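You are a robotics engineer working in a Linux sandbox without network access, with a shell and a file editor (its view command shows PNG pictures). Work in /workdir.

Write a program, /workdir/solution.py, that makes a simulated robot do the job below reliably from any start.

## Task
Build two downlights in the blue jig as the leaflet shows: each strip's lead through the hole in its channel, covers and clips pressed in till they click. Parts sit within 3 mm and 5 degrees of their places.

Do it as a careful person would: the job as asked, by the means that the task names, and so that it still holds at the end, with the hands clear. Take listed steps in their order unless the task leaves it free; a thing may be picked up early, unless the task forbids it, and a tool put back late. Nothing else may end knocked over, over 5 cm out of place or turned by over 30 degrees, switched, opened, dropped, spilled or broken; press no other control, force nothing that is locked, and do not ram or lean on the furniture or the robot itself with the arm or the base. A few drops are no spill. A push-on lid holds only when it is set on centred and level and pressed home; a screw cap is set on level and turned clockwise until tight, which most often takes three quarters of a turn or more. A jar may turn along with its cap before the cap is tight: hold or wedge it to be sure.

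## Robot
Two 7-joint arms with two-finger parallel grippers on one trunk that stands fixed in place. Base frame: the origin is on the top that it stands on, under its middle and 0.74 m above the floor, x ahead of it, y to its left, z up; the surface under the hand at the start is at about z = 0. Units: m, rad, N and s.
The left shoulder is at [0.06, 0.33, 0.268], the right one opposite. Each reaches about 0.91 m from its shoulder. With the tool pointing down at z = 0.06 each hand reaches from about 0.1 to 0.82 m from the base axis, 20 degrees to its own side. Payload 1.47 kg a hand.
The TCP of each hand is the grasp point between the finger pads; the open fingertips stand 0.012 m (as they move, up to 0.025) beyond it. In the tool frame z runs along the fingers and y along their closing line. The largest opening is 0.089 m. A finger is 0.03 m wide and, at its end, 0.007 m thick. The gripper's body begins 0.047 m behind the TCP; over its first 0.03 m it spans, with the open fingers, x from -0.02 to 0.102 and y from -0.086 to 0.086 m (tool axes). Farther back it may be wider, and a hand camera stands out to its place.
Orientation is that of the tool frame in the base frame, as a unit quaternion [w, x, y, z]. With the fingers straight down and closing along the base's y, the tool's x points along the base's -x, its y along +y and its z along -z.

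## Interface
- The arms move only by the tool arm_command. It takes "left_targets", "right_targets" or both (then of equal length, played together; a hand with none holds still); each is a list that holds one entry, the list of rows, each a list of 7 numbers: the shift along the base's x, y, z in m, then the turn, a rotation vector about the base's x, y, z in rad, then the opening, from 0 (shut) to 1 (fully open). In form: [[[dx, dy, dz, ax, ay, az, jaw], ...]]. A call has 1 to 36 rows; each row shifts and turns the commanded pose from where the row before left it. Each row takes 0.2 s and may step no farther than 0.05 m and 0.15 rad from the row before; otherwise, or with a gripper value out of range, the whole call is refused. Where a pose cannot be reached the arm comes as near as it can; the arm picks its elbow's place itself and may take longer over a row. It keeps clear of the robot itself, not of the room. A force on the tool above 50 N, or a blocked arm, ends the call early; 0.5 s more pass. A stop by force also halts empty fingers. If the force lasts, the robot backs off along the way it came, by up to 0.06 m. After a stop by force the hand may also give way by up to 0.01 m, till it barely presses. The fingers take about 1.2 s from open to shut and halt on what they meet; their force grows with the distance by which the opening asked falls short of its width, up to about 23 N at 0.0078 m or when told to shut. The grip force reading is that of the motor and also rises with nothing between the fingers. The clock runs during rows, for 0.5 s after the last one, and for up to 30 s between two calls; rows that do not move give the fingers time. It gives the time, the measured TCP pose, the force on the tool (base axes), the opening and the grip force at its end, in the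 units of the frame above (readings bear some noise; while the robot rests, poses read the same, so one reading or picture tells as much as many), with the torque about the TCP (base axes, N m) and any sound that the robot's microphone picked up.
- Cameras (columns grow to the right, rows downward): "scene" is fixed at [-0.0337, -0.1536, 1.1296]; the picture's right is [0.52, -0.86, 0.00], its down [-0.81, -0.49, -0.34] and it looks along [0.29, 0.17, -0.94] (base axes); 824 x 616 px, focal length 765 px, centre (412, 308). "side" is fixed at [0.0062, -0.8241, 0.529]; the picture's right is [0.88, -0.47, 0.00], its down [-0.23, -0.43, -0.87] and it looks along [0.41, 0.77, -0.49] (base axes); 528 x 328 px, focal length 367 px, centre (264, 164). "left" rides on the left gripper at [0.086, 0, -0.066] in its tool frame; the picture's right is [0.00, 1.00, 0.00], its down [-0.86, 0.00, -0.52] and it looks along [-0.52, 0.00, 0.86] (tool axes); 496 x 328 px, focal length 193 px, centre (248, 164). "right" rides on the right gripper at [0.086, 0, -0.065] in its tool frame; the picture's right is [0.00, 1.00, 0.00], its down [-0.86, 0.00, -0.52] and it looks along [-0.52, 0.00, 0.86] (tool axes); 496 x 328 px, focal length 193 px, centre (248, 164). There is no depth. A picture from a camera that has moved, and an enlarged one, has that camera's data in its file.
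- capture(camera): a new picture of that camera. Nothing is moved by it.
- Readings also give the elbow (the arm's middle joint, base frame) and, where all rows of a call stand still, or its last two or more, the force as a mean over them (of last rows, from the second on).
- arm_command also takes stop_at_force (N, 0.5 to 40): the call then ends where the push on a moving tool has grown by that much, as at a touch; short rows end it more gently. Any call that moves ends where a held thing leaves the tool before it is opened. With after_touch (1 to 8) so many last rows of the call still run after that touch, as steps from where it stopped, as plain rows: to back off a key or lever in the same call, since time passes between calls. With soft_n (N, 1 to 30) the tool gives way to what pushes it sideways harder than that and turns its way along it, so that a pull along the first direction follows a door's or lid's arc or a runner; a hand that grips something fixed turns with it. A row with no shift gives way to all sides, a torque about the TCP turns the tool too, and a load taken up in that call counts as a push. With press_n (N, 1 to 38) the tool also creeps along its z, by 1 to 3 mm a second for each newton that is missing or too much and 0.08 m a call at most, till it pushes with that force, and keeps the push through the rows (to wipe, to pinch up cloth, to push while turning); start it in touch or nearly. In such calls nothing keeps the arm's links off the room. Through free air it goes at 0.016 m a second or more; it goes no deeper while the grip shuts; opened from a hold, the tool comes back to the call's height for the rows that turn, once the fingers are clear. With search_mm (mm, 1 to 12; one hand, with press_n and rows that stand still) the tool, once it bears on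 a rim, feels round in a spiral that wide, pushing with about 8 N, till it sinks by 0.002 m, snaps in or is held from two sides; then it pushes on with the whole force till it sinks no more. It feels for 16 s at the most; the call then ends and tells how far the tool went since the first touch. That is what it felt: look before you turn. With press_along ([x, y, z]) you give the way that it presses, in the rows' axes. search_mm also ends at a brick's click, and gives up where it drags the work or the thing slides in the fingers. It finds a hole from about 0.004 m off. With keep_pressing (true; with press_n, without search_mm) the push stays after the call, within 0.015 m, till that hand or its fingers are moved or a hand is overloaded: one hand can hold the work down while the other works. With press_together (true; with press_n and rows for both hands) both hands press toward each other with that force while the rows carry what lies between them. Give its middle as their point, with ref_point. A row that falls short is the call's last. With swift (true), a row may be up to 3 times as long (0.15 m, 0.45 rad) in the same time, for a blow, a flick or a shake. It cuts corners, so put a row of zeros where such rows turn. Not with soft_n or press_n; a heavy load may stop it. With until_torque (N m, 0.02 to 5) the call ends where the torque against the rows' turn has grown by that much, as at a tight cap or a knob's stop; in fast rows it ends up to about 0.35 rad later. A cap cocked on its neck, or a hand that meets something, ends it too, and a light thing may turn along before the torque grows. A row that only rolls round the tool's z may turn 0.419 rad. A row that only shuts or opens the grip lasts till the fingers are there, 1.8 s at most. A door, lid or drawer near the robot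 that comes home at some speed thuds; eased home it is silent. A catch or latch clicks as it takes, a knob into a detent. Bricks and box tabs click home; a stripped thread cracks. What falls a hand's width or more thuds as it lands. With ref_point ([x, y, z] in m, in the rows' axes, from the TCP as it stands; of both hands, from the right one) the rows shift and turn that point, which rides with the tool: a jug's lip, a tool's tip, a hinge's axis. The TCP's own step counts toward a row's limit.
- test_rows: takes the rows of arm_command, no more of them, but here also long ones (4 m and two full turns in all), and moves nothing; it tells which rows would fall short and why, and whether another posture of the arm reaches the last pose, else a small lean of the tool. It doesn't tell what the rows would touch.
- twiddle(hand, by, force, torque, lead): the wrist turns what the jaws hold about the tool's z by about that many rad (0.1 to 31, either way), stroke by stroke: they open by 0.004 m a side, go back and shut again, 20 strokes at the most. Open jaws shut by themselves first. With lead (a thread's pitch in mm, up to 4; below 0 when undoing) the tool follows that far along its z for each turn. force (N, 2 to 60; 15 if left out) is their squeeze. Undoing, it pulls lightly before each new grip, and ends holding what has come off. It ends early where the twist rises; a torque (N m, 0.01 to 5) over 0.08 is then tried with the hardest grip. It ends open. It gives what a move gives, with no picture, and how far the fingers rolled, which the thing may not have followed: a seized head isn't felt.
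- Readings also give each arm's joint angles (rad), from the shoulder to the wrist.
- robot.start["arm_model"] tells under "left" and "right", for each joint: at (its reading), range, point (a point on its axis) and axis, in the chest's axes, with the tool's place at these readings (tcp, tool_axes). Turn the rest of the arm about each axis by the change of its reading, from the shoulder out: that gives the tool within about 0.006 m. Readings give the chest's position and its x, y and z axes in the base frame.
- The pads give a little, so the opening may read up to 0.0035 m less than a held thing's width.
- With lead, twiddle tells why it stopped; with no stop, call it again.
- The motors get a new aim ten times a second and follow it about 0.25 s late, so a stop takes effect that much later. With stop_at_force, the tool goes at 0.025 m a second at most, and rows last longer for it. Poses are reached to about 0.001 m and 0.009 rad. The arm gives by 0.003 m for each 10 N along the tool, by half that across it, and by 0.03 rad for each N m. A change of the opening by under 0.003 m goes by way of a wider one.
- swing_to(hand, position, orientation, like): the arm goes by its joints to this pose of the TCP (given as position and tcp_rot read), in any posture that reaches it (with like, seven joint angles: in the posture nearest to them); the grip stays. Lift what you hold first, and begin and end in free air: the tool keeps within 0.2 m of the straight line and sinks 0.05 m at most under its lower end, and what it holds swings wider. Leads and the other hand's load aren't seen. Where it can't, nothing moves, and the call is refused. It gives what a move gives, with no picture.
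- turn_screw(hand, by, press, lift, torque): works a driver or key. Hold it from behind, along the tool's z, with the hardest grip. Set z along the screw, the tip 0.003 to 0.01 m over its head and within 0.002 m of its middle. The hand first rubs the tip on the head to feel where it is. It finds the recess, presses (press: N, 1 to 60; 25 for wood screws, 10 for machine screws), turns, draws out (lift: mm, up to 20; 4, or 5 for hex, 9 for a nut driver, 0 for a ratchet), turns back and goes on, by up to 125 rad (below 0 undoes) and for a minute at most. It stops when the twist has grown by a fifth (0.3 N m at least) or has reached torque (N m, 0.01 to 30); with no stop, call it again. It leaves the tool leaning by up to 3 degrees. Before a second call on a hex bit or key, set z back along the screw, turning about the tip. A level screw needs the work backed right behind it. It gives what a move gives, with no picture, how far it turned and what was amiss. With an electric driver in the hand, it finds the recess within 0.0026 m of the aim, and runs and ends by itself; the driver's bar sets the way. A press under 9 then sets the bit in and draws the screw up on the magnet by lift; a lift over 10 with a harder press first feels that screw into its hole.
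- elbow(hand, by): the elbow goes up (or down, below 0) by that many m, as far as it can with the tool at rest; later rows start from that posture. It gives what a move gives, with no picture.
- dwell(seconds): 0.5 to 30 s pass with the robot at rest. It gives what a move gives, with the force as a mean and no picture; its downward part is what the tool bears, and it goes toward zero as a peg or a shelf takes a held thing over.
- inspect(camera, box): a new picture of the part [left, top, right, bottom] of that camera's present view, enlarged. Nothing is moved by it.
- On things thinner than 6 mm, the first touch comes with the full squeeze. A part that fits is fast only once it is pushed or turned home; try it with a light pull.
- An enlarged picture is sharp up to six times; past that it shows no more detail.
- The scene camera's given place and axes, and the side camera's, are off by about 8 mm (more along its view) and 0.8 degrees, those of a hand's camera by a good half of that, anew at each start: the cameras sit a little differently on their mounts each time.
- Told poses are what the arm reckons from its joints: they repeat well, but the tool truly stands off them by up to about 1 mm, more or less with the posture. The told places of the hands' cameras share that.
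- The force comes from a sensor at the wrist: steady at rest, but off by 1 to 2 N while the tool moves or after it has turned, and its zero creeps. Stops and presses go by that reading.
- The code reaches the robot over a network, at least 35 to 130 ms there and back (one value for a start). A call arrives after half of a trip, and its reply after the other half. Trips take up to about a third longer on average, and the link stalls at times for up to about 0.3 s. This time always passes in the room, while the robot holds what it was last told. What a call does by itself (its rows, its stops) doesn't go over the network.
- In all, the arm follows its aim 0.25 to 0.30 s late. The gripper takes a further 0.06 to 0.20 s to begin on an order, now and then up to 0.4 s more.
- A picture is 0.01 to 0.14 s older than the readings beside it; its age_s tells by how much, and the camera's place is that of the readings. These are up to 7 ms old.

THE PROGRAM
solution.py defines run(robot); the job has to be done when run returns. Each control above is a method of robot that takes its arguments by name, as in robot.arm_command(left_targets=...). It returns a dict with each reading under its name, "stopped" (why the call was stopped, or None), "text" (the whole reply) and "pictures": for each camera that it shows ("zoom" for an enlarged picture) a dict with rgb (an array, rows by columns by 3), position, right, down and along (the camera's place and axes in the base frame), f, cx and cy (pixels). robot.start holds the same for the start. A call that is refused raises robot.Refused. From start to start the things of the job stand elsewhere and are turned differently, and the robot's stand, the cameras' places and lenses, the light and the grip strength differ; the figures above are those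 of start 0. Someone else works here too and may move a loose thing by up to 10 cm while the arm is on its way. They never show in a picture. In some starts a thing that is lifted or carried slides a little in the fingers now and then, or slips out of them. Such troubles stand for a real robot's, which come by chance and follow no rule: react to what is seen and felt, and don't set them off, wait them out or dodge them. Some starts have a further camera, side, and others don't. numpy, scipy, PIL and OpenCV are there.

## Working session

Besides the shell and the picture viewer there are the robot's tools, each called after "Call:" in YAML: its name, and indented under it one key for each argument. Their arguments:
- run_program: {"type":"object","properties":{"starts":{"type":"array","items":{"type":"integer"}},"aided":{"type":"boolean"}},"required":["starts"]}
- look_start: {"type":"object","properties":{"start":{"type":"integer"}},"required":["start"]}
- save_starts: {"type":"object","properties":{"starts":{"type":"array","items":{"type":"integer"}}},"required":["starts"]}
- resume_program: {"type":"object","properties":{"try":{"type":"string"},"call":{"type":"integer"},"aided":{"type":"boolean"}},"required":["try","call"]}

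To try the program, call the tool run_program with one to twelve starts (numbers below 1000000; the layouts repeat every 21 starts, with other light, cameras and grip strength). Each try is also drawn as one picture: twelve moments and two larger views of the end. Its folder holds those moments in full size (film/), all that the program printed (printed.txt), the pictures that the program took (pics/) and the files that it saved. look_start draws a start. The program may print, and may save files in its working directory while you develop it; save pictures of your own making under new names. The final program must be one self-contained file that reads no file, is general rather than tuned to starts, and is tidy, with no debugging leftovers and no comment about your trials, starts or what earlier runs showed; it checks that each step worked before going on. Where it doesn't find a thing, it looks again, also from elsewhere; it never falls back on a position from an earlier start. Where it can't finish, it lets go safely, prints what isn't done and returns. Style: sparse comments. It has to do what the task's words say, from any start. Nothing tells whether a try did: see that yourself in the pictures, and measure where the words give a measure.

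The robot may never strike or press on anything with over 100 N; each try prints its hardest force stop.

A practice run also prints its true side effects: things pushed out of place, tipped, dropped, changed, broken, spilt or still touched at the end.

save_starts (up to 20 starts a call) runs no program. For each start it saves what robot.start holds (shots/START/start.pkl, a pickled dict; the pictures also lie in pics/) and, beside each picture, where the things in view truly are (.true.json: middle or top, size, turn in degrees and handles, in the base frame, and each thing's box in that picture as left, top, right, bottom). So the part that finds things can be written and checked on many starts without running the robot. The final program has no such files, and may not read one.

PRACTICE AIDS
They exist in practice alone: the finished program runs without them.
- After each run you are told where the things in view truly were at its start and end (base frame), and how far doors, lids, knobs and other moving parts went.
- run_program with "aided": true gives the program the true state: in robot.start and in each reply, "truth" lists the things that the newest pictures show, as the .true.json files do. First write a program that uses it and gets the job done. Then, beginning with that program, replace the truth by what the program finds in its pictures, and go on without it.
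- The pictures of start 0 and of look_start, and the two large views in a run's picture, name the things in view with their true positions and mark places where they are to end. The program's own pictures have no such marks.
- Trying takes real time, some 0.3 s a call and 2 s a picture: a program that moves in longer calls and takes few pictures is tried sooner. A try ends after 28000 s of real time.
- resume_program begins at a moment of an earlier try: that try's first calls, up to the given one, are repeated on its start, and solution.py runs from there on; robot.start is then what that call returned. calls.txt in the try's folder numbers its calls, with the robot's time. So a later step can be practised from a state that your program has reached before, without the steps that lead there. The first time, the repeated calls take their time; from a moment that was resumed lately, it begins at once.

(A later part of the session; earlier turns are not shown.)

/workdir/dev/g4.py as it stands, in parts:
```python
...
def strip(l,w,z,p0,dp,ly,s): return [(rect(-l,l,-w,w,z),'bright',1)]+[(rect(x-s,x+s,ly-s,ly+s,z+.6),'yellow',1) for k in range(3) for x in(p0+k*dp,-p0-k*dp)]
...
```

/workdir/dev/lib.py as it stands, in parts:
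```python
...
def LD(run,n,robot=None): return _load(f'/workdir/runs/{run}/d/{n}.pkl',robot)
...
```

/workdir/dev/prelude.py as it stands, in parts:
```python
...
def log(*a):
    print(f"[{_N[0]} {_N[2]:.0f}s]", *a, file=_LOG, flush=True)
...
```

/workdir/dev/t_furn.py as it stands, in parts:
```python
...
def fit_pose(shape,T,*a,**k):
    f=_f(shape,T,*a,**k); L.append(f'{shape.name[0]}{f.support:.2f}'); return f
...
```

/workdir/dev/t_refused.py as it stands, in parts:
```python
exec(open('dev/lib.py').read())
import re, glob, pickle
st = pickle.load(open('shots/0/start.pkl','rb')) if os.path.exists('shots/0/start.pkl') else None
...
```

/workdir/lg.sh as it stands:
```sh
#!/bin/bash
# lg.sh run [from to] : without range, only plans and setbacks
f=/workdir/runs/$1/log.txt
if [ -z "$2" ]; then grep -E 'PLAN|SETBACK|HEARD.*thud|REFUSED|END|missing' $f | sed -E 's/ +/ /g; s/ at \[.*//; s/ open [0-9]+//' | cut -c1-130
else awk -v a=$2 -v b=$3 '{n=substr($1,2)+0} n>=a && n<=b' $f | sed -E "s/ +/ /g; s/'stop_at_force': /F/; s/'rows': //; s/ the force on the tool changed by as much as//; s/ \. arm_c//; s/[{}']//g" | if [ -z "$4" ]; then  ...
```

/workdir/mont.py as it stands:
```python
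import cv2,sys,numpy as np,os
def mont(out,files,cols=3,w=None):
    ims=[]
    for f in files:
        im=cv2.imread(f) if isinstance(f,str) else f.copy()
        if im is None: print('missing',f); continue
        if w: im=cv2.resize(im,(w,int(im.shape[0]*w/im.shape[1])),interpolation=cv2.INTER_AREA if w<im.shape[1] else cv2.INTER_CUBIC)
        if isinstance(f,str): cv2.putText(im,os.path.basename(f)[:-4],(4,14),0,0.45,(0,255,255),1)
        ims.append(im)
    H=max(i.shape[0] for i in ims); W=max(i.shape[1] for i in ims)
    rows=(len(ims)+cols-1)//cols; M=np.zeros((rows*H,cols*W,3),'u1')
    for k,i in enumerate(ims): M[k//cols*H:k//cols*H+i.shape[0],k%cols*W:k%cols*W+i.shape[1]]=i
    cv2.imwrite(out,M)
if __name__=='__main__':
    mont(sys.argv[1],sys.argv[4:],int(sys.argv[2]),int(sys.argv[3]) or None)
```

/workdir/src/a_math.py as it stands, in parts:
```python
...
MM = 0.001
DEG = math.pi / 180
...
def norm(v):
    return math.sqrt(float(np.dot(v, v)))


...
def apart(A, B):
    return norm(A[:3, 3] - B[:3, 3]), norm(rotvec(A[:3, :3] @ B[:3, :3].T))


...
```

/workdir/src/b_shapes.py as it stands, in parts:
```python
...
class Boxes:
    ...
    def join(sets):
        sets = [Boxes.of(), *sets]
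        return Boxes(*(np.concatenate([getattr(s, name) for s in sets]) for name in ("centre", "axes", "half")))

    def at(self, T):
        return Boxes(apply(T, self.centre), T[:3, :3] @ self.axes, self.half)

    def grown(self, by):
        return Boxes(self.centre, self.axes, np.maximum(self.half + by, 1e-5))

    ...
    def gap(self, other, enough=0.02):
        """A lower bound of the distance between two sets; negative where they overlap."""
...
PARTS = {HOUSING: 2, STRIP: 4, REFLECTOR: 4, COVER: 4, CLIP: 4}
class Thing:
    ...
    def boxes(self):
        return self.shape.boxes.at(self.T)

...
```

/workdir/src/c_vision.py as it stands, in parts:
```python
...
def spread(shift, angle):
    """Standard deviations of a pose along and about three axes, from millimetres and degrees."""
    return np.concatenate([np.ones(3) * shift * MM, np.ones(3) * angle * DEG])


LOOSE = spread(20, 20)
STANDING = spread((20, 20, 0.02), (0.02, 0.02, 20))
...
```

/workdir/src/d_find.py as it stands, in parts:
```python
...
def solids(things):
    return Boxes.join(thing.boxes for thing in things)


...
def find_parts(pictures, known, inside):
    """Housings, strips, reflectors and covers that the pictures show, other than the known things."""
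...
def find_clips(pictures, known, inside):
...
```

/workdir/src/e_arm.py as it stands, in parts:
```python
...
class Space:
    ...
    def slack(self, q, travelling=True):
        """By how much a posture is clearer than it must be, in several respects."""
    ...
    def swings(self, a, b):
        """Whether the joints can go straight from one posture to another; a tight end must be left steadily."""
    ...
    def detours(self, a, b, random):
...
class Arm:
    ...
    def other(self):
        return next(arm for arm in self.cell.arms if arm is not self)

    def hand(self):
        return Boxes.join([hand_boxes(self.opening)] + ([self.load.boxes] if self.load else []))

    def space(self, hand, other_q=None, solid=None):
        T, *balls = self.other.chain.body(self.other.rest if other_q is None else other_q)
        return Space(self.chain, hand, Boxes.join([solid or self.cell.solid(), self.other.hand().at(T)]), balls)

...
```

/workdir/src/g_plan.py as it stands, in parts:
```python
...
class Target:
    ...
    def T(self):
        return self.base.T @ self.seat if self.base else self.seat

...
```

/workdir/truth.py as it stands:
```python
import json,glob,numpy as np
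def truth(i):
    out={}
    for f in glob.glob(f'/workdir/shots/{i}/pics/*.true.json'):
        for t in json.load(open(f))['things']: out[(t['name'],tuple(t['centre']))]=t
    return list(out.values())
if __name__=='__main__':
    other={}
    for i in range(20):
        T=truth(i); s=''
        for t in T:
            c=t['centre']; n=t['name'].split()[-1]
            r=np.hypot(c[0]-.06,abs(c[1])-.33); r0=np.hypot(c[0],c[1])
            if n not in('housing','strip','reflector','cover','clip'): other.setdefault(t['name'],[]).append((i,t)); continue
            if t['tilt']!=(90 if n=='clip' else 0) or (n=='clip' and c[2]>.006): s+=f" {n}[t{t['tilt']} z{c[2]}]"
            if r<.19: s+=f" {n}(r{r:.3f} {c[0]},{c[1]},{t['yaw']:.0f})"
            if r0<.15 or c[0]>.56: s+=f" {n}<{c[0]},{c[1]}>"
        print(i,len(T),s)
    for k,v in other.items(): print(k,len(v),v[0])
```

```bash
cd /workdir && sed -i 's/^import re, glob, pickle/import re, glob, pickle, os/' dev/t_refused.py && python3 dev/t_refused.py | head -50; cat dev/lib.py | head -40
```

```text
ref loaded run call stray sink turn dev tip g01 excess q6a q6b
True True 26 [139 57.2 0.0 60.6 12.0 23.4 39.6 0.0 -0.8 0.0
True True 26 [140 60.6 0.0 62.6 14.1 27.0 46.3 0.0 -1.0 -0.1
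True True 26 [141 63.7 0.0 65.4 16.4 31.0 52.7 0.0 -1.1 -0.2
True True 26 [142 63.4 0.0 51.1 17.9 24.4 48.9 0.7 -1.1 -0.0
True True 26 [143 64.9 0.5 55.6 20.0 26.7 53.3 0.8 -1.3 -0.1
True True 26 [144 64.6 1.6 60.5 21.9 28.6 58.1 0.7 -1.4 -0.2
True True 28 [896 44.9 4.7 60.4 7.4 28.3 58.3 0.0 -1.0 0.3
True True 28 [897 42.3 0.0 60.5 8.5 28.0 55.7 0.0 -0.9 0.3
True True 28 [898 50.1 0.0 61.9 10.7 26.5 52.3 0.0 -0.8 0.4
True True 28 [899 117.8 17.4 90.7 25.1 24.9 1.0 24.3 -0.8 1.4
True True 28 [900 136.5 2.8 91.4 21.1 20.6 0.8 20.5 -0.8 1.4
True True 28 [901 42.1 0.0 51.8 3.3 12.0 21.7 0.0 -0.9 0.3
True False 33 [578 5.4 0.0 0.5 0.3 0.2 0.3 0.0 2.6 2.5
True False 33 [579 8.9 0.0 0.4 0.4 0.2 0.2 0.2 2.6 2.5
True False 33 [580 13.4 0.0 0.5 0.6 0.4 0.5 0.0 2.6 2.5
True True 33 [650 123.0 0.0 154.7 28.7 77.6 142.5 0.0 0.1 -0.9
True True 33 [651 81.9 0.0 79.7 10.4 38.6 76.8 0.0 0.4 -0.4
True True 33 [652 106.4 0.0 80.4 12.1 39.3 77.1 0.0 0.4 -0.4
True True 33 [714 131.5 0.0 133.5 22.2 65.3 128.8 0.0 -0.9 0.0
True True 33 [715 125.0 0.0 133.4 22.6 64.8 129.2 0.0 -1.0 -0.0
True True 33 [716 119.7 0.0 133.6 22.6 65.3 130.3 0.0 -1.1 -0.1
True True 33 [718 100.8 0.0 136.0 19.9 67.6 135.9 0.0 -1.2 -0.0
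True True 33 [719 98.8 1.8 158.2 29.1 79.6 149.5 0.0 -1.3 -0.1
True True 33 [719 97.8 1.8 158.6 29.5 79.9 149.2 0.0 -1.3 -0.1
7
False True 30 [290 76.2 0.0 83.6 179.9 13.0 0.7 12.2 1.0 0.9
False True 26 [745 47.1 0.0 148.8 178.9 60.5 92.3 4.0 2.3 1.4
False True 23 [280 40.9 17.1 148.5 177.7 32.1 29.2 30.3 1.6 1.3
False True 26 [694 36.1 0.0 120.1 177.2 57.6 90.5 0.0 1.7 0.9
False True 33 [654 90.3 0.0 164.4 175.7 61.9 91.0 18.5 0.4 0.9
8
False True 26 [639 99.0 0.0 143.2 66.4 62.2 17.2 59.5 1.9 1.6
False True 33 [654 90.3 0.0 164.4 175.7 61.9 91.0 18.5 0.4 0.9
False True 26 [745 47.1 0.0 148.8 178.9 60.5 92.3 4.0 2.3 1.4
False True 26 [694 36.1 0.0 120.1 177.2 57.6 90.5 0.0 1.7 0.9
False True 26 [810 14.3 0.0 124.3 20.9 57.5 89.9 0.0 2.2 1.6
10
False True 26 [639 99.0 0.0 143.2 66.4 62.2 17.2 59.5 1.9 1.6
False True 23 [280 40.9 17.1 148.5 177.7 32.1 29.2 30.3 1.6 1.3
False True 33 [654 90.3 0.0 164.4 175.7 61.9 91.0 18.5 0.4 0.9
False True 30 [290 76.2 0.0 83.6 179.9 13.0 0.7 12.2 1.0 0.9
False True 26 [407 42.5 0.0 177.6 20.4 31.0 44.6 7.1 0.5 1.0
import glob,pickle,sys,time
sys.path.insert(0,'/workdir')
for _f in sorted(glob.glob('/workdir/src/*.py')): exec(compile(open(_f).read(),_f,'exec'))
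from mont import mont
from truth import truth
np.set_printoptions(precision=4,suppress=True,linewidth=170,legacy="1.25")
def START(i): return pickle.load(open(f'/workdir/shots/{i}/start.pkl','rb'))
def DATA(s): return pickle.load(open(f'/workdir/runs/005_start{s}/data.pkl','rb'))
S5=[21,23,25,26,27,28,30,32,33,36,37,38]
def screen(d): return Boxes.join([palm_boxes(.089),finger_boxes(.089)]).at(d['tool'])
def stitched(s):
    CAL=pickle.load(open('/workdir/dev/cal5.pkl','rb'))[s]; D=[d for d in DATA(s) if d['tag']=='survey']; out=[]
    for i in range(0,len(D),4):
        t=[d['shot'] for d in D[i:i+4]]
        sh=dict(t[0],rgb=np.vstack([np.hstack([t[0]['rgb'],t[1]['rgb']]),np.hstack([t[2]['rgb'],t[3]['rgb']])]))
        p=Picture(sh,CAL[D[i]['hand']],screen(D[i])); p.d=D[i]; out.append(p)
    return out,CAL['jigleft']
def DEBUG(*a): pass
def draw(p,things,box=False):
    im=np.clip(p.rgb,0,255).astype('u1')[...,::-1].copy()
    for t in things:
        if box or not t.shape.outlines:
            for c in t.boxes.corners().reshape(-1,8,3):
                if (p.local(c)[:,2]>0.01).all():
                    u=(p.project(c)*16).astype(int)
                    for i in range(8):
                        for k in (1,2,4):
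                            if not i&k: cv2.line(im,tuple(u[i].tolist()),tuple(u[i|k].tolist()),(0,255,255),1,cv2.LINE_AA,4)
        else:
            for u in p.project(outline_points(t.shape,t.T,p,p.screen)[0]): cv2.circle(im,(int(u[0]*16),int(u[1]*16)),10,(255,0,255),-1,cv2.LINE_AA,4)
    return im
def centre(t): c=t.shape.corners; return apply(t.T,(c.min(0)+c.max(0))/2)
def alltruth(s):
    T={}
    for d in DATA(s):
        for t in d['truth'] or []: T[(t['name'],tuple(np.round(t['centre'],2)))]=t
    return list(T.values())
def crop(p,pts,things=(),w=480,border=15,box=False):
    q=p.around(np.array(pts),border); lo=(p.middle-q.middle).round().astype(int); k=w/max(q.size)
    q.rgb=cv2.resize(p.rgb[lo[1]:lo[1]+q.size[1],lo[0]:lo[0]+q.size[0]],None,fx=k,fy=k,interpolation=cv2.INTER_CUBIC); q.f=p.f*k; q.middle=(q.middle+.5)*k-.5; q.size=np.array(q.rgb.shape[1::-1])
```

```bash
cd /workdir && ./lg.sh 012_start33 568 584 q | cut -c1-200; grep -h "swing" runs/012*/log.txt | grep -v REFUSED | grep -o "q=.*" | awk -F, '{print $6}' | sort -n | awk '{a[NR]=$1} END{for(i=1;i<=12;i++)printf a[i]" "; print "..."; for(i=NR-12;i<=NR;i++)printf a[i]" "; print NR}'; sed -n 255,297p src/b_shapes.py
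```

```text
[570 728s] . swing r [ 174.7 -500. 281.9] F [ 0.2 -0.1 0.2] w 88.8 q=-2.02,-1.47,0.21,2.82,0.72,1.74,-1.41
[576 731s] . swing r [ 174.4 -570.1 412.1] F [ 0. 0.1 -0.1] w 88.8 q=-1.98,-0.98,0.19,2.33,0.66,1.68,-1.30
[577 734s] . swing r [ 108.1 -269.1 386.1] F [ 0.3 -0.1 0. ] w 88.8 q=0.25,-1.20,0.16,2.31,0.10,2.15,0.35
[578 738s] . swing r [ 170.9 -296.5 410.8] F [ 0.2 -0.1 -0.1] w 88.8 q=2.65,-1.40,0.09,2.30,-0.49,2.58,2.12
[578 738s] REFUSED swing_to it found no way there; nothing moved to q=2.64,-1.79,0.12,2.75,-0.42,2.51,2.13
[579 739s] . swing r [ 170.9 -296.3 461. ] F [ 0.2 -0.4 0. ] w 88.8 q=2.52,-1.28,0.09,2.13,-0.56,2.57,1.94
[579 739s] REFUSED swing_to it found no way there; nothing moved to q=2.64,-1.79,0.12,2.75,-0.42,2.51,2.13
[580 740s] . swing r [ 170.7 -296.6 511.2] F [0.3 0. 0. ] w 88.8 q=2.40,-1.15,0.10,1.94,-0.64,2.57,1.76
[580 740s] REFUSED swing_to it found no way there; nothing moved to q=2.64,-1.79,0.12,2.75,-0.42,2.51,2.13
[581 745s] . swing r [ 209. -329.6 279.1] F [ 0.1 0.3 -0.1] w 88.8 q=-0.61,-0.99,-0.10,2.67,0.37,1.83,-2.16
-1.41 -1.36 -1.32 -1.32 -1.27 -1.25 -1.23 -1.20 -1.20 -1.13 -1.12 -1.06 ...
2.11 2.15 2.16 2.16 2.18 2.21 2.21 2.27 2.29 2.53 2.57 2.57 2.58 889
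        self.axes = np.array([unit(chest[:3, :3] @ a) for a in model["axis"]])
        self.lines = np.array([[[*point, 1], [*axis, 0]] for point, axis in zip(points, self.axes)]).transpose(0, 2, 1)
        self.twists = np.zeros((7, 4, 4))
        for twist, point, axis in zip(self.twists, points, self.axes):
            twist[:3] = cross(axis, np.array([EX, EY, EZ, -point])).T
        u, _, v = np.linalg.svd(np.array(model["tool_axes"]).T)
        self.tool = chest @ pose(model["tcp"], u @ v)
        self.shoulder = points[0]

    def forward(self, q):
        """The tool's pose, and a point on each joint's axis and its direction."""
        change = (q - self.at)[:, None, None]
        links = np.eye(4) + np.sin(change) * self.twists + (1 - np.cos(change)) * (self.twists @ self.twists)
        for span in (1, 2, 4):
            links[span:] = links[:-span] @ links[span:]
        lines = links[:, :3] @ self.lines
        return links[6] @ self.tool, lines[..., 0], lines[..., 1]

    def solve(self, goal, q, swivel=None):
        """Joint angles for a tool pose, from q on; swivel is the wished roll of the upper arm."""
        q = np.clip(q, self.low, self.high)
        last = math.inf
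        for i in range(30):
            T, points, axes = self.forward(q)
            error = np.concatenate([goal[:3, 3] - T[:3, 3], 0.3 * rotvec(goal[:3, :3] @ T[:3, :3].T)])
            pull = np.zeros(7)
            if swivel is not None and i < 5:
                pull[2] = swivel - q[2]
            elif norm(error) < 5e-4:
                return q
            elif i > 7 and norm(error) > 0.93 * last:
                break
            last = norm(error)
            J = np.vstack([cross(axes, T[:3, 3] - points).T, 0.3 * axes.T])
            for _ in range(2):
                step = pull + J.T @ np.linalg.solve(J @ J.T + 2e-4 * np.eye(6), error - J @ pull)
                stuck = ((q <= self.low) & (step < 0)) | ((q >= self.high) & (step > 0))
                if not stuck.any():
                    break
                J[:, stuck] = 0
            q = np.clip(q + step * min(1, 0.6 / (np.abs(step).max() + 1e-9)), self.low, self.high)
        return None
```

```bash
cd /workdir && python3 show.py 012_start26 54 133 60 61 2>&1 | tail -3; cat show.py | head -30
```

```text
"""show.py run n n n ... -> v/s.png (prefix g = guess, f = full picture)"""
exec(open('/workdir/dev/lib.py').read())
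ims=[]
for a in sys.argv[1:]:
    if '_' in a: run=a
    else: ims.append(shown(run,a.lstrip('gf'),border=500 if 'f' in a else 25,guess='g' in a))
sheet(ims,'/workdir/v/s.png',min(3,len(ims)))
```

View /workdir/v/s.png

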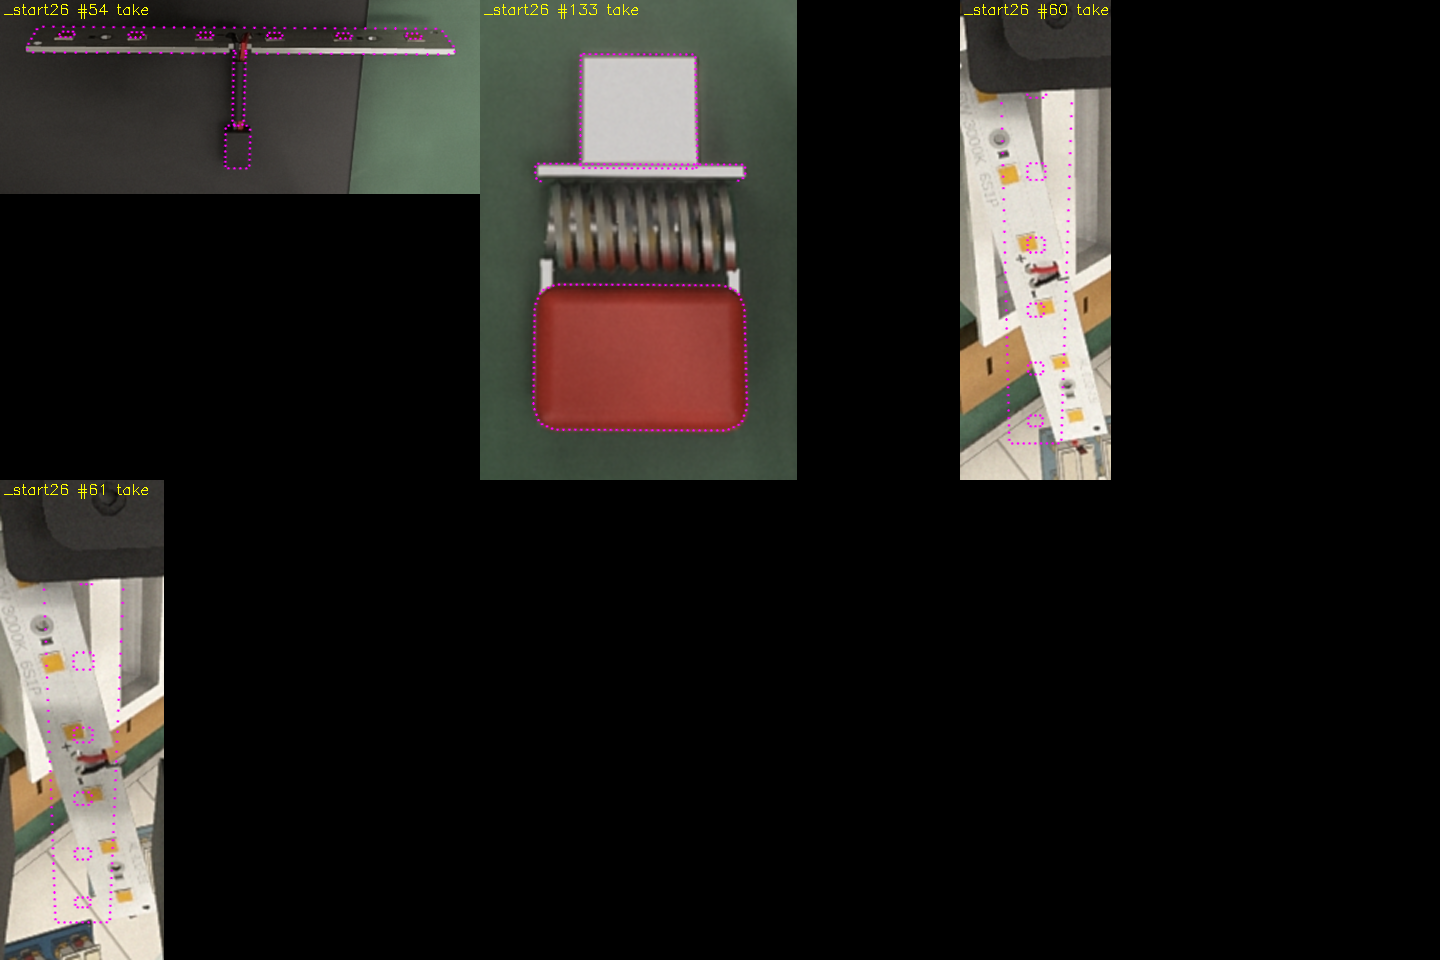

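```bash
cd /workdir && for r in 011_start4 012_start21 012_start23 012_start26 012_start28 012_start30 012_start33; do grep -E 'PLAN clip|SETBACK.*clip|placed.*clip' runs/$r/log.txt | sed -E 's/ +/ /g; s/.*PLAN clip.*(width [0-9]+).*(tooltilt.*)/\n\1 \2/; s/.*SETBACK/ =>/; s/.*placed.*bel ([0-9.]+).*\] \[(.*)\].*/ => placed \1 \2/' | tr -d '\n' | sed 's/width/\nw/g'; done; echo; sed -n 40,70p dev/lib.py
```

```text
w 20 tooltilt 48 at [25.5 0. 11.9] => placed 0.99 251. 106.5 56.1
w 20 tooltilt 16 at [26.3 0. 1.9] => placed 0.99 160.7 42.4 4.5
w 20 tooltilt 69 at [20.7 0. 21.7]
w 20 tooltilt 69 at [20.7 0. 21.7]
w 20 tooltilt 69 at [-20.7 0. 21.7]
w 20 tooltilt 33 at [-25.5 0. 15.9] => the fingers have no room at the clip
w 20 tooltilt 33 at [-22.7 0. 18.6] => no way to set the clip down
w 20 tooltilt 30 at [24.3 0. -6.4] => the clip is not where it was seen
w 9 tooltilt 34 at [ 0. 27.9 -13. ] => the clip is not where it was seen
w 20 tooltilt 20 at [-24.1 0. -6. ] => the fingers have no room at the clip
w 20 tooltilt 42 at [-26.1 0. -6.4] => the fingers have no room at the clip
w 35 tooltilt 13 at [25.8 7.5 0. ] => the fingers did not shut on the clip
w 35 tooltilt 42 at [24. 6.6 0. ] => placed 1.00  379.8 -235.5 4.5
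w 20 tooltilt 0 at [-22.1 0. 0. ] => placed 0.77  340.1 -413.8 4.5 => the clip is not seen where it was set down
w 35 tooltilt 15 at [25.8 7.5 0. ]
w 20 tooltilt 48 at [-25.5 0. 11.9] => the clip slipped out of its grip
w 20 tooltilt 0 at [-22.1 0. 3. ] => placed 0.99 460.4 -48.5 4.5
w 20 tooltilt 48 at [-25.5 0. 11.9] => placed 0.96 247.9 105.8 57. 
w 20 tooltilt 0 at [22.1 0. 3. ] => placed 0.84 201.2 -29.1 4.5
w 20 tooltilt 69 at [20.7 0. 21.7] => placed 0.99 412.4 236.1 56.2
w 20 tooltilt 1 at [-22.1 0. -3. ] => the clip slipped out of its grip
w 20 tooltilt 55 at [24.3 0. 15.4] => placed 0.98 410.5 106.4 55.9
w 5 tooltilt 0 at [ 0. 21.7 21. ] => the fingers have no room at the clip
w 5 tooltilt 6 at [ 0. 27.7 21. ] => the clip is not where it was seen
w 20 tooltilt 41 at [25.5 0. 15.9] => the fingers have no room at the clip
w 9 tooltilt 38 at [ 0. 27.9 -13. ] => the clip is not where it was seen
w 35 tooltilt 11 at [25.7 -4.2 0. ] => the fingers did not shut on the clip
w 20 tooltilt 28 at [25.5 0. 19.9] => the fingers have no room at the clip
w 20 tooltilt 6 at [-26.1 0. 5.6] => placed 0.97 480.3 -93.1 4.5
w 20 tooltilt 48 at [-25.5 0. 11.9] => placed 0.95 247.7 84.8 56.5
w 20 tooltilt 0 at [22.1 0. 3. ] => the clip is not where it was seen
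w 20 tooltilt 0 at [22.1 0. 3. ] => placed 0.94  439.3 -193.7 4.5
w 20 tooltilt 62 at [22.7 0. 18.6]
w 20 tooltilt 10 at [-24.3 0. -12.4] => the fingers have no room at the clip
w 20 tooltilt 0 at [-22.1 0. -9. ] => the clip is not where it was seen
w 20 tooltilt 10 at [-24.3 0. -17.4] => placed 0.79  339.9 -283.8 -5.7 => the clip is not seen where it was set down
w 35 tooltilt 0 at [21.4 -3. 0. ] => placed 0.97  360.6 -398.3 4.5
    q.rgb=cv2.resize(p.rgb[lo[1]:lo[1]+q.size[1],lo[0]:lo[0]+q.size[0]],None,fx=k,fy=k,interpolation=cv2.INTER_CUBIC); q.f=p.f*k; q.middle=(q.middle+.5)*k-.5; q.size=np.array(q.rgb.shape[1::-1])
    return draw(q,things,box)
_p=open('/workdir/dev/prelude.py').read(); exec(_p[_p.index('_SH ='):_p.index('_CELL = ')])
def LD(run,n,robot=None): return _load(f'/workdir/runs/{run}/d/{n}.pkl',robot)
def shown(run,n,w=480,border=25,guess=False):
    d=LD(run,n); t=Thing(d['shape'],d['guess' if guess else 'T']); im=crop(d['picture'],t.boxes.corners(),[t],w,border)
    cv2.putText(im,f"{run[-8:]} #{n} {d['tag']}",(3,14),0,.5,(0,255,255),1); return im
def sheet(ims,out,cols=3):
    H=max(i.shape[0] for i in ims); W_=max(i.shape[1] for i in ims); rows=-(-len(ims)//cols); S=np.zeros((rows*H,cols*W_,3),'u1')
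    for k,i in enumerate(ims): S[k//cols*H:k//cols*H+i.shape[0],k%cols*W_:k%cols*W_+i.shape[1]]=i
    cv2.imwrite(out,S)
def warp(p,point,span=.06,n=600):
    """picture re-centred and re-scaled about a world point (same camera axes)"""
    q=copy.copy(p); z=p.local(point)[2]; q.f=n*z/span; k=q.f/p.f; u=p.project(point)
    q.rgb=cv2.warpAffine(p.rgb,np.array([[k,0,n/2-k*u[0]],[0,k,n/2-k*u[1]]]),(n,n),flags=cv2.INTER_CUBIC); q.middle=k*(p.middle-u)+n/2; q.size=np.array([n,n]); return q

def surveys():
    import os
    for s in S5: yield f'005_start{s}',stitched(s)[0],*pickle.load(open('/workdir/dev/worlds.pkl','rb'))[s][:2]
    for f in sorted(glob.glob('/workdir/runs/*/d/1.pkl')):
        run=f.split('/')[-3]
        try: d=LD(run,1)
        except Exception: continue
        if len(d.get('pictures',()))>=8: yield run,d['pictures'],d['low'],d['high']
```

```bash
cd /workdir && cat > dev/t_upd.py <<'E'
"""re-run all stored updates of some runs: what is lacking before and after"""
exec(open('dev/lib.py').read())
import re
for run in sys.argv[1:]:
    run,*only=run.split(':')
    for n in only or re.findall(r'update #(\d+)',open(f'runs/{run}/log.txt').read())[1:]:
        d=LD(run,n); th=list(d['things']); ins=lambda p:(p[:2]>d['low']).all() and (p[:2]<d['high']).all()
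        lack=lambda: ' '.join(f'{s.name[:3]}{c-sum(t.shape is s for t in th)}' for s,c in PARTS.items() if c>sum(t.shape is s for t in th))
        if len(d['pictures'])>5 and not only: continue
        a=lack(); k=len(th); th+=find_parts(d['pictures'],th,ins); th+=find_clips(d['pictures'],th,ins)
        print(run,n,len(d['pictures']),'stale:',a,'| lacking:',lack(),'|',' '.join(f'{t.belief:.2f}' for t in th[k:]))
E
python3 dev/t_upd.py 012_start21 012_start23 012_start26 012_start28 012_start30 012_start33 2>&1 | tail -40
```

```text
012_start21 16 3 stale: str2 | lacking: str1 | 0.95
012_start21 19 3 stale: str1 cov1 cli3 | lacking: str1 | 0.97 0.90 0.89 0.92
012_start21 24 3 stale: str1 ref1 cov1 cli1 | lacking: str1 | 1.00 1.00 0.92
012_start21 27 3 stale: str1 cov1 cli1 | lacking: str1 | 1.00 0.89
012_start21 30 3 stale: str1 cov1 cli1 | lacking: str1 | 0.92 0.91
012_start21 33 3 stale: str1 cov1 cli1 | lacking: str1 | 0.94 0.90
012_start23 25 3 stale: str1 ref1 | lacking:  | 1.00 0.99
012_start23 26 3 stale: str2 cli1 | lacking:  | 0.96 0.89 0.93
012_start23 29 3 stale: cli3 | lacking:  | 0.91 0.90 0.92
012_start23 42 3 stale: ref2 cov1 cli1 | lacking:  | 1.00 1.00 0.98 0.91
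012_start23 94 3 stale: ref1 cli1 | lacking:  | 0.71 0.88
012_start23 114 3 stale: ref1 | lacking:  | 0.93
012_start26 13 3 stale: cli1 | lacking:  | 0.91
012_start26 55 3 stale: str1 | lacking: str1 | 
012_start26 134 3 stale: cli1 | lacking:  | 0.86
012_start26 166 3 stale: cli1 | lacking:  | 0.91
012_start26 176 3 stale: cli1 | lacking:  | 0.58
012_start28 9 3 stale: str1 cli2 | lacking:  | 0.93 0.86 0.93
012_start28 11 3 stale: str1 cli2 | lacking: str1 | 0.92 0.92
012_start28 15 3 stale: str1 cli2 | lacking:  | 0.81 0.90 0.91
012_start28 17 3 stale: str1 cli2 | lacking:  | 0.82 0.92 0.92
012_start28 25 3 stale: str1 cli1 | lacking:  | 0.90 0.93
012_start28 29 3 stale: str1 ref1 cli1 | lacking:  | 1.00 0.98 0.93
012_start28 162 3 stale: cli2 | lacking:  | 0.94 0.93
012_start30 5 3 stale: str4 | lacking: str2 | 0.99 0.99
012_start30 8 3 stale: ref1 cli1 | lacking:  | 1.00 0.94
012_start30 10 3 stale: ref1 cli1 | lacking:  | 1.00 0.90
012_start30 17 3 stale: ref1 cov3 cli1 | lacking:  | 1.00 1.00 1.00 1.00 0.92
012_start30 59 3 stale: str1 | lacking:  | 0.83
012_start30 61 3 stale: str1 | lacking:  | 0.74
012_start33 25 3 stale: str1 cov2 | lacking:  | 1.00 0.98 0.99
012_start33 26 3 stale: str2 cli1 | lacking:  | 0.99 0.98 0.91
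012_start33 50 3 stale: hou1 str1 | lacking:  | 0.97 0.99
012_start33 51 3 stale: str2 cli1 | lacking:  | 0.98 0.99 0.91
012_start33 60 3 stale: hou1 str1 | lacking:  | 1.00 0.97
012_start33 88 3 stale: str1 cli1 | lacking: str1 | 0.81
012_start33 109 3 stale: str1 | lacking:  | 0.98
```

```bash
cd /workdir && cat > dev/t_sight.py <<'E'
exec(open('dev/lib.py').read())
import re
def lean(sh,T): return math.degrees(math.acos(min(1,max((T[:3,:3]@u)[2] for u in sh.rests))))
for run in sorted(glob.glob('runs/012*')):
    run=run[5:]; prev=None
    for n,name,bel in re.findall(r'take #(\d+) (\w+) bel ([\d.]+)',open(f'runs/{run}/log.txt').read()):
        d=LD(run,n); sh=d['shape']; G=d['guess']
        second = prev==int(n)-1; prev=None if second else int(n)
        if second or (lean(sh,G)<0.5 and float(bel)>0.88): continue
        o=solids(d['things']).grown(-MM); P=[d['picture']]; out=[]
        for doubt in (STANDING,spread((20,20,0.1),(0.5,0.5,20)),spread((20,20,0.1),(2,2,20)),LOOSE):
            f=fit_pose(sh,G,P,STANDING,0.007,o,0.25*MM); f=fit_pose(sh,f.T,P,doubt,0.002,o,0.25*MM)
            out.append(f'{f.belief:.2f}/{f.support:.2f} {norm((f.T-G)[:3,3])/MM:.1f}mm {apart(f.T,G)[1]/DEG:2.0f}° g{sh.boxes.at(f.T).gap(o.grown(MM))/MM:4.1f}')
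        print(run[-2:],f'{n:>3}',name[:4],f'lean {lean(sh,G):2.0f} was {bel} |',' | '.join(out))
E
python3 dev/t_sight.py | head -50
```

```text
21  10 stri lean 34 was 0.97 | 0.97/0.92 0.6mm  0° g-1.7 | 0.95/0.89 0.5mm  0° g-1.5 | 0.94/0.86 0.5mm  0° g-1.4 | 0.97/0.92 2.8mm  1° g-3.7
21  18 clip lean 44 was 0.94 | 0.99/0.97 0.2mm  1° g 0.0 | 0.99/0.97 0.3mm  1° g 0.1 | 0.99/0.98 0.3mm  2° g-0.0 | 0.99/0.96 1.3mm  2° g 1.1
21  21 clip lean 44 was 0.98 | 1.00/1.00 0.8mm  2° g 0.5 | 0.99/0.98 0.8mm  2° g 0.5 | 0.98/0.94 0.8mm  2° g 0.5 | 0.99/0.97 1.3mm  2° g 1.5
21  26 clip lean 20 was 0.64 | 0.94/0.83 0.8mm  1° g 1.6 | 0.93/0.80 1.0mm  1° g 1.8 | 1.00/0.99 1.2mm  4° g 2.3 | 0.99/0.96 1.2mm  5° g 2.6
21  29 clip lean 40 was 0.21 | 0.20/0.39 0.8mm  4° g 1.4 | 0.21/0.41 0.8mm  4° g 1.4 | 0.24/0.43 1.1mm  8° g 1.3 | 0.22/0.47 1.4mm  8° g-0.0
21  32 clip lean 20 was 0.88 | 0.88/0.82 0.8mm  0° g 1.6 | 0.92/0.88 0.8mm  1° g 1.8 | 0.95/0.85 0.7mm  4° g 1.8 | 0.96/0.88 1.3mm  5° g 0.9
21  35 clip lean 21 was 0.67 | 0.83/0.85 0.6mm  0° g 1.5 | 0.83/0.85 0.6mm  0° g 1.5 | 0.98/0.94 0.3mm  5° g 2.0 | 0.99/0.96 0.7mm  8° g 1.2
23  27 clip lean 38 was 0.99 | 0.99/0.97 0.8mm  0° g 0.3 | 0.99/0.97 0.8mm  0° g 0.2 | 0.99/0.96 0.8mm  2° g 0.1 | 0.99/0.96 1.6mm  5° g-1.0
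23  30 clip lean 32 was 1.00 | 0.99/0.98 0.8mm  0° g-0.3 | 0.99/0.98 0.8mm  1° g-0.4 | 1.00/0.99 0.8mm  3° g-0.7 | 1.00/0.99 1.2mm  2° g 0.2
23  36 clip lean  0 was 0.78 | 0.79/0.85 0.5mm  0° g 0.3 | 0.78/0.85 0.5mm  1° g 0.2 | 0.76/0.84 0.5mm  1° g 0.2 | 0.77/0.85 0.6mm  1° g 0.4
26  10 clip lean 35 was 0.82 | 0.79/0.70 1.4mm  2° g 1.2 | 0.85/0.81 1.6mm  1° g 1.2 | 0.79/0.84 1.7mm  3° g 1.3 | 0.73/0.81 2.2mm  4° g 1.0
26  54 stri lean  0 was 0.62 | 0.63/0.74 2.2mm  0° g 0.0 | 0.63/0.72 2.2mm  0° g 0.1 | 0.62/0.73 2.2mm  0° g 0.1 | 0.56/0.70 2.9mm  2° g-3.2
26  60 stri lean 37 was 0.23 | 0.31/0.25 1.6mm  0° g20.0 | 0.29/0.23 1.5mm  0° g20.0 | 0.30/0.24 1.5mm  0° g20.0 | 0.35/0.33 2.2mm 16° g20.0
26 149 clip lean  0 was 0.77 | 0.77/0.80 0.6mm  0° g20.0 | 0.77/0.79 0.5mm  0° g20.0 | 0.76/0.77 0.5mm  2° g20.0 | 0.65/0.67 4.2mm  9° g20.0
26 163 clip lean  1 was 0.96 | 0.97/0.91 0.3mm  0° g-0.8 | 0.97/0.91 0.3mm  0° g-0.8 | 0.97/0.90 0.3mm  0° g-0.8 | 0.96/0.88 2.6mm  2° g 0.3
26 175 clip lean  0 was 0.87 | 0.99/0.97 0.4mm  0° g15.9 | 1.00/0.99 0.4mm  0° g15.9 | 1.00/0.99 0.4mm  0° g15.9 | 1.00/0.99 0.6mm  0° g15.8
26 177 clip lean 22 was 0.14 | 0.08/0.23 7.0mm 24° g-8.0 | 0.09/0.27 6.9mm 24° g-8.0 | 0.08/0.25 6.9mm 24° g-7.9 | 0.06/0.19 7.3mm 28° g-8.0
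28   8 clip lean 25 was 0.97 | 0.96/0.87 0.5mm  0° g 1.5 | 0.96/0.87 0.5mm  0° g 1.4 | 0.96/0.87 0.6mm  1° g 1.4 | 0.99/0.96 1.1mm 14° g-1.7
28  10 clip lean 38 was 0.62 | 0.17/0.41 3.3mm  8° g 2.4 | 0.17/0.38 3.3mm  8° g 2.4 | 0.18/0.41 3.3mm  8° g 2.1 | 0.18/0.42 9.5mm  8° g-0.4
28  13 clip lean 24 was 1.00 | 1.00/1.00 0.4mm  1° g 1.0 | 1.00/1.00 0.4mm  1° g 1.0 | 1.00/1.00 0.4mm  1° g 0.6 | 1.00/0.99 0.8mm  3° g-0.3
28  16 clip lean 22 was 0.91 | 0.98/0.93 0.3mm  0° g 1.2 | 0.98/0.93 0.3mm  0° g 1.2 | 0.98/0.93 0.3mm  1° g 1.3 | 0.97/0.91 0.5mm  4° g 0.4
28  18 clip lean 22 was 1.00 | 1.00/1.00 0.4mm  0° g 1.5 | 1.00/1.00 0.4mm  1° g 1.4 | 1.00/1.00 0.4mm  1° g 1.4 | 1.00/1.00 1.2mm  1° g 0.4
28  24 stri lean  0 was 0.55 | 0.55/0.61 0.8mm  0° g 1.5 | 0.54/0.61 0.8mm  0° g 1.6 | 0.52/0.58 0.7mm  2° g 1.8 | 0.52/0.59 0.7mm  2° g 1.7
28  33 stri lean 46 was 0.91 | 0.91/0.94 0.3mm  0° g20.0 | 0.90/0.91 0.4mm  1° g20.0 | 0.90/0.91 0.5mm  1° g20.0 | 0.91/0.94 0.8mm  1° g20.0
28 161 clip lean  0 was 0.60 | 0.74/0.73 0.3mm  0° g20.0 | 0.73/0.72 0.3mm  1° g20.0 | 0.72/0.71 0.3mm  2° g20.0 | 0.75/0.79 0.9mm  2° g20.0
28 163 clip lean  0 was 0.76 | 0.75/0.77 0.2mm  0° g20.0 | 0.75/0.76 0.2mm  0° g20.0 | 0.76/0.78 0.2mm  1° g20.0 | 0.82/0.79 0.8mm  1° g20.0
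30   7 clip lean  0 was 0.64 | 0.95/0.96 0.4mm  0° g 0.0 | 0.93/0.93 0.4mm  1° g-0.0 | 0.93/0.93 0.4mm  1° g-0.1 | 0.90/0.91 0.5mm  1° g 0.4
30   9 clip lean  0 was 0.60 | 0.92/0.91 0.1mm  0° g 0.0 | 0.92/0.91 0.1mm  0° g-0.0 | 0.92/0.91 0.1mm  0° g-0.1 | 0.93/0.90 1.8mm  2° g-1.8
30  11 clip lean  0 was 0.77 | 0.77/0.82 0.1mm  0° g 0.0 | 0.77/0.81 0.1mm  0° g-0.0 | 0.77/0.81 0.1mm  1° g-0.1 | 0.77/0.81 1.2mm  1° g-1.1
30  58 stri lean  0 was 0.69 | 0.67/0.75 1.6mm  0° g 0.0 | 0.67/0.75 1.6mm  0° g 0.2 | 0.67/0.75 1.6mm  0° g 0.2 | 0.70/0.77 1.9mm  1° g-1.5
30  60 stri lean  2 was 0.94 | 0.93/0.79 0.8mm  0° g-0.6 | 0.93/0.79 0.8mm  0° g-0.6 | 0.93/0.79 0.8mm  1° g-1.2 | 0.93/0.79 1.5mm  3° g-4.2
33 106 stri lean 20 was 0.89 | 0.82/0.62 1.3mm  0° g 1.9 | 0.83/0.63 1.3mm  0° g 1.9 | 0.83/0.63 1.2mm  0° g 1.8 | 0.86/0.68 3.8mm  2° g-2.0
33 113 stri lean 46 was 0.81 | 0.78/0.86 0.9mm  0° g20.0 | 0.78/0.86 0.9mm  0° g20.0 | 0.78/0.86 0.9mm  0° g20.0 | 0.79/0.86 1.2mm  0° g20.0
```

```bash
cd /workdir && grep -H "load #" runs/012*/log.txt | sed -E 's/ +/ /g; s/runs.012_start//; s/.log.txt:\S+ \S+//' | python3 -c "
import sys,re,numpy as np
B={}
for l in sys.stdin:
    d,r=[np.array(x.split(),float) for x in re.findall(r'=\[(.*?)\]',l)]
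    w=l.split(); B.setdefault(w[3],[]).append(float(w[5]))
    if abs(d).max()>1.2 or abs(r).max()>2: print(l.strip())
for k,v in B.items(): print(k,len(v),np.percentile(v,[0,10,25,50,90]).round(2))
"; ./lg.sh 012_start23 578 592 q | cut -c1-190
```

```text
21 load #12 strip bel 0.88 sup 0.89 n 124 tool d=[ 0.3 -0.4 0.9] r=[ 0. -2.7 -0.1]
21 load #15 strip bel 0.61 sup 0.42 n 104 tool d=[-2.5 -0. 4.6] r=[-0. -7.1 0. ]
23 load #93 reflector bel 0.95 sup 0.91 n 186 tool d=[-0.4 0. 2. ] r=[ 0. -0.1 -0.1]
26 load #59 strip bel 0.71 sup 0.80 n 118 tool d=[-0.1 -0.2 0.9] r=[ 0. -14.9 -0.1]
26 load #62 strip bel 0.84 sup 0.86 n 127 tool d=[-2.3 0.2 2.5] r=[-0. 0.4 0. ]
26 load #157 clip bel 0.93 sup 0.85 n 100 tool d=[-1.6 0.2 1.3] r=[ 0.1 2.9 -0. ]
28 load #84 strip bel 0.89 sup 0.89 n 126 tool d=[-1. -0.1 4.9] r=[ 0. -0.3 0. ]
28 load #124 cover bel 0.87 sup 0.87 n 107 tool d=[-1.8 0.1 4. ] r=[-0. 0. 0.]
30 load #52 strip bel 0.97 sup 0.92 n 117 tool d=[-1.3 -0.1 0.9] r=[0. 0.2 0. ]
33 load #72 housing bel 0.90 sup 0.94 n 234 tool d=[ 0.3 -0.1 4. ] r=[-0. -1.4 0.1]
strip 108 [0.61 0.84 0.9  0.93 0.97]
clip 40 [0.25 0.62 0.75 0.88 0.96]
housing 30 [0.9  0.96 0.98 0.99 1.  ]
reflector 33 [0.17 0.75 0.85 0.87 0.96]
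cover 27 [0.75 0.8  0.84 0.88 0.97]
[578 805s] l 1 [0. 0. 0.] jaw 45.0 [125.4 -53.5 90.3] F [-0.1 0.1 0.6] w 45.2 
[579 805s] take #111 reflector bel 0.99 sup 0.96 n 208 d=[ 0.2 -0.1 -0. ] r=[-0. -0. 0.1] [125.9 -53.9 21.5] yaw 124.7 tilt 0.0
[580 808s] l F8, 9 [ 0.5 -0.4 -32.1] jaw 45.0 [126.7 -53.9 58.1] F [-0.1 -0.2 0. ] w 45.2 
[581 808s] take #112 reflector bel 0.99 sup 0.96 n 420 d=[ 0.1 0.2 -0. ] r=[-0. -0. -0.] [125.9 -53.7 21.5] yaw 124.7 tilt 0.0
[582 810s] l F3.5, 6 [ -0.8 0.2 -17.9] jaw 45.0 [125.7 -54.7 40.2] F [-0.1 -0.3 -0.2] w 45.2 
[583 811s] l 1 [0. 0. 0.] jaw 0.0 [125.7 -54.6 40.2] F [ 0. -0.2 0.1] w 30.4 
[584 813s] l F10, 5 [ 0.2 0.9 20. ] jaw 0.0 [125.6 -53.2 60.1] F [ 0. 0.3 -0.5] w 30.4 
[585 814s] l 4 [ 0. -0.6 30.1] jaw 0.0 [125.6 -53.8 90.8] F [ 0.2 0.3 -0.4] w 30.4 
[586 814s] load #113 reflector bel 0.91 sup 0.87 n 191 tool d=[-0. 0.1 0.2] r=[-0. 0.1 -0.1] 
[586 814s] SETBACK the left arm found no way
[588 825s] l F3.5, 16 [ 0. 0. -62.9] jaw 0.0 [125.5 -53.6 40.2] F [-0.4 0.2 0.2] w 30.4 STOP row 15 q=1.32,0.11,0.07,2.54,-0.02,0.49,0.45
[589 826s] l 1 [0. 0. 0.] jaw 44.4 [125.5 -53.6 40.1] F [0. 0.1 0.3] w 44.4 
[590 828s] l 5 [ 0.1 -0.1 50.5] jaw 44.4 [125.7 -54. 90.9] F [-0.2 0.2 -0.5] w 44.4 q=1.31,-0.03,0.09,2.52,0.01,0.65,0.43
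[590 828s] SETBACK the left arm found no way
[591 829s] . swing l [125.7 -53. 140.4] F [-0.3 -0.1 -0.2] w 44.4 q=1.31,-0.14,0.09,2.47,0.02,0.81,0.42
[592 831s] . swing l [397.5 190.1 254.9] F [ 0. 0.3 -0.1] w 44.4 q=0.34,-0.37,0.05,2.33,0.02,1.18,0.20
```

```bash
cd /workdir && grep -H "load #" runs/012*/log.txt | sed -E 's/ +/ /g; s/runs.012_start//; s/.log.txt:\S+ \S+//' | awk '$6<0.63' | cut -c1-60; ls runs/012_start23/d | grep ck | tr '\n' ' '; cat > dev/t_route.py <<'E'
exec(open('dev/lib.py').read())
class R: pass
r=R(); f,st=LD('012_start23','ck586',r); r.start=st
c=f.cell; a=c.arms[0]; print(a.name,a.q,a.load is not None)
sp=a.space(a.hand(),a.other.q); print('slack',sp.slack(a.q)/MM)
rng=np.random.default_rng(0)
for i,q in enumerate(sp.detours(a.q,a.rest,rng)):
    if i<20 and i%2==0 and q is not None: print(i,(sp.slack(q)/MM).round(),sp.swings(a.q,q))
E
python3 dev/t_route.py
```

```text
21 load #15 strip bel 0.61 sup 0.42 n 104 tool d=[-2.5 -0. 4
23 load #32 clip bel 0.26 sup 0.38 n 154 tool d=[ 0.1 -0.1 0
23 load #33 clip bel 0.28 sup 0.46 n 137 tool d=[-0.1 -0. -0
23 load #34 clip bel 0.25 sup 0.40 n 137 tool d=[-0. -0.1 -0
26 load #94 reflector bel 0.17 sup 0.18 n 200 tool d=[-0. -0
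26 load #95 reflector bel 0.20 sup 0.19 n 208 tool d=[-0. -0
26 load #97 reflector bel 0.19 sup 0.19 n 208 tool d=[-0. 0.
26 load #170 clip bel 0.58 sup 0.73 n 123 tool d=[ 0. 0. -0.
ck112.pkl ck172.pkl ck245.pkl ck290.pkl ck315.pkl ck361.pkl ck388.pkl ck414.pkl ck437.pkl ck460.pkl ck483.pkl ck498.pkl ck549.pkl ck572.pkl ck586.pkl ck590.pkl left [ 1.335 -0.03   0.066  2.519  0.003  0.653  0.431] True
slack [ 67.1049  79.1049 152.5723 143.672   57.843   50.7321   0.5058 -24.8647]
0 [ 81.  93. 148. 151.  58.  37. -29.  25.] True
2 [137. 149. 151. 167.  85.  80.   3.  25.] False
4 [ 80.  92. 148. 119. 127. 101. -12.  25.] False
6 [ 86.  98. 147. 185.  -9. -13.  17.  25.] False
8 [ 19.  31. 147. 142.  56.  16. -47.  25.] True
10 [104. 116. 139. 171.  64.  37.  18. 105.] False
12 [161. 173. 142. 185.  90.  73.  18. 105.] False
14 [104. 116. 138. 142. 131.  92.  18. 105.] False
16 [109. 121. 138. 202.   1. -23.  18. 105.] False
18 [ 42.  54. 137. 162.  63.  -2. -23. 105.] False
```

```bash
cd /workdir && grep -n "^STAND" -A3 src/b_shapes.py; python3 show.py 012_start26 f94 f95 98 012_start21 f15 012_start23 f32 012_start26 f59; ./lg.sh 012_start26 496 524 | cut -c1-140 | tail -22
```

```text
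237:STAND = Boxes.join([
238-    Boxes.of((-48, 48, -48, 48, 0, 100), (-110, 85, -30, 30, 95, 135)),
239-    Boxes.of((-22, 22, -22, 22, 0, 900)).at(pose((0.005, 0, 0.13), rot(EY * -17 * DEG)))])
240-ARM_FOOT = Boxes.join(
[504 606s] take #92 reflector bel 1.00 sup 1.00 n 203 d=[-0.4 0.3 0. ] r=[-0. -0. 0.1] [106.5 -46.9 21.5] yaw 115.4 tilt 0.0
[505 610s] l F8, 18 [-33.4 19.3 -67.4] jaw 47.4 [126.4 -50.6 75. ] F [-0.1 0.1 0.4] w 47.5
[506 610s] take #93 reflector bel 0.99 sup 1.00 n 404 d=[-0. -0.2 -0. ] r=[ 0. -0. 0.1] [106.4 -47. 21.5] yaw 115.5 tilt 0.0
[507 613s] l F3.5, 14 [-16.7 10. -35.1] jaw 47.4 [109.2 -41. 40.5] F [-0.1 -0.2 0. ] w 47.5 
[508 615s] l 1 [0. 0. 0.] jaw 0.0 [109.4 -41.1 40.5] F [-0.2 -0.2 0.1] w 32.8 
[509 616s] l F10, 4 [ 8.8 -4.5 16.8] jaw 0.0 [118.4 -44.9 56.6] F [ 0.2 -0.1 0. ] w 32.8 
[510 618s] l 7 [ 41.4 -25.1 85.5] jaw 0.0 [159.5 -70.4 142.1] F [ 0. -0.1 0.2] w 32.8
[511 618s] load #94 reflector bel 0.17 sup 0.18 n 200 tool d=[-0. -0. -0.] r=[0. 0. 0.] 
[512 620s] . swing l [326.8 131.9 168.4] F [ 0.2 -0.1 -0.5] w 32.8
[514 622s] load #95 reflector bel 0.20 sup 0.19 n 208 tool d=[-0. -0. -0.] r=[ 0. 0. -0.] 
[515 622s] base #96 housing bel 0.99 sup 0.99 n 142 d=[-0.5 0.2 -0. ] r=[ 0. -0. 0.1] [330. 106.4 29.9] yaw 0.1 tilt 0.2
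[516 625s] l F8, 11 [ -0.6 0.3 -43.6] jaw 0.0 [325.9 132.7 124.9] F [0.1 0.4 0.3] w 32.8
[517 625s] load #97 reflector bel 0.19 sup 0.19 n 208 tool d=[-0. 0. -0.] r=[ 0. -0. -0.] 
[518 625s] base #98 housing bel 0.85 sup 0.87 n 140 d=[ 0. -0.1 -0. ] r=[0. 0. 0.] [330. 106.3 29.9] yaw 0.1 tilt 0.2
[519 626s] l F8, 1 [ 0.3 -0.6 -0.1] jaw 0.0 [326. 131.2 124.8] F [ 0. -0.4 0.1] w 32.8 
[520 628s] l F3.5, 9 [ 0.2 0.9 -16.7] jaw 0.0 [326.7 132. 116.6] F [-0.1 0.6 0.5] w 32.8 STOP row 7 ( 
[520 628s] touch [ 0.5 -0.1 8.5] False
[521 629s] l 1 [0. 0. 0.] jaw 45.0 [326.7 132. 116.5] F [ 0.1 0. -0.2] w 45.4 
[522 630s] l F8, 3 [-0.5 0.1 11.6] jaw 45.0 [325.5 131.4 127.8] F [ 0.2 -0.2 -0.2] w 45.4 
[523 632s] l 5 [ 1.2 0.6 40.3] jaw 45.0 [326.6 132.6 168.3] F [0.4 0.3 0. ] w 45.4
[524 632s] placed #99 reflector bel 0.77 sup 0.84 n 213 d=[-0.1 0.5 -0. ] r=[ 0. -0. -0.1] [329.9 132.6 77.2] yaw -180.0 tilt 0.2
[524 632s] PLAN cover [ 483.2 -249.9 14. ] yaw 21.7 tilt 0.0 right cost 0.0 width 37 open 51 tooltilt 0 at [ 0. 0. 17.8]
```

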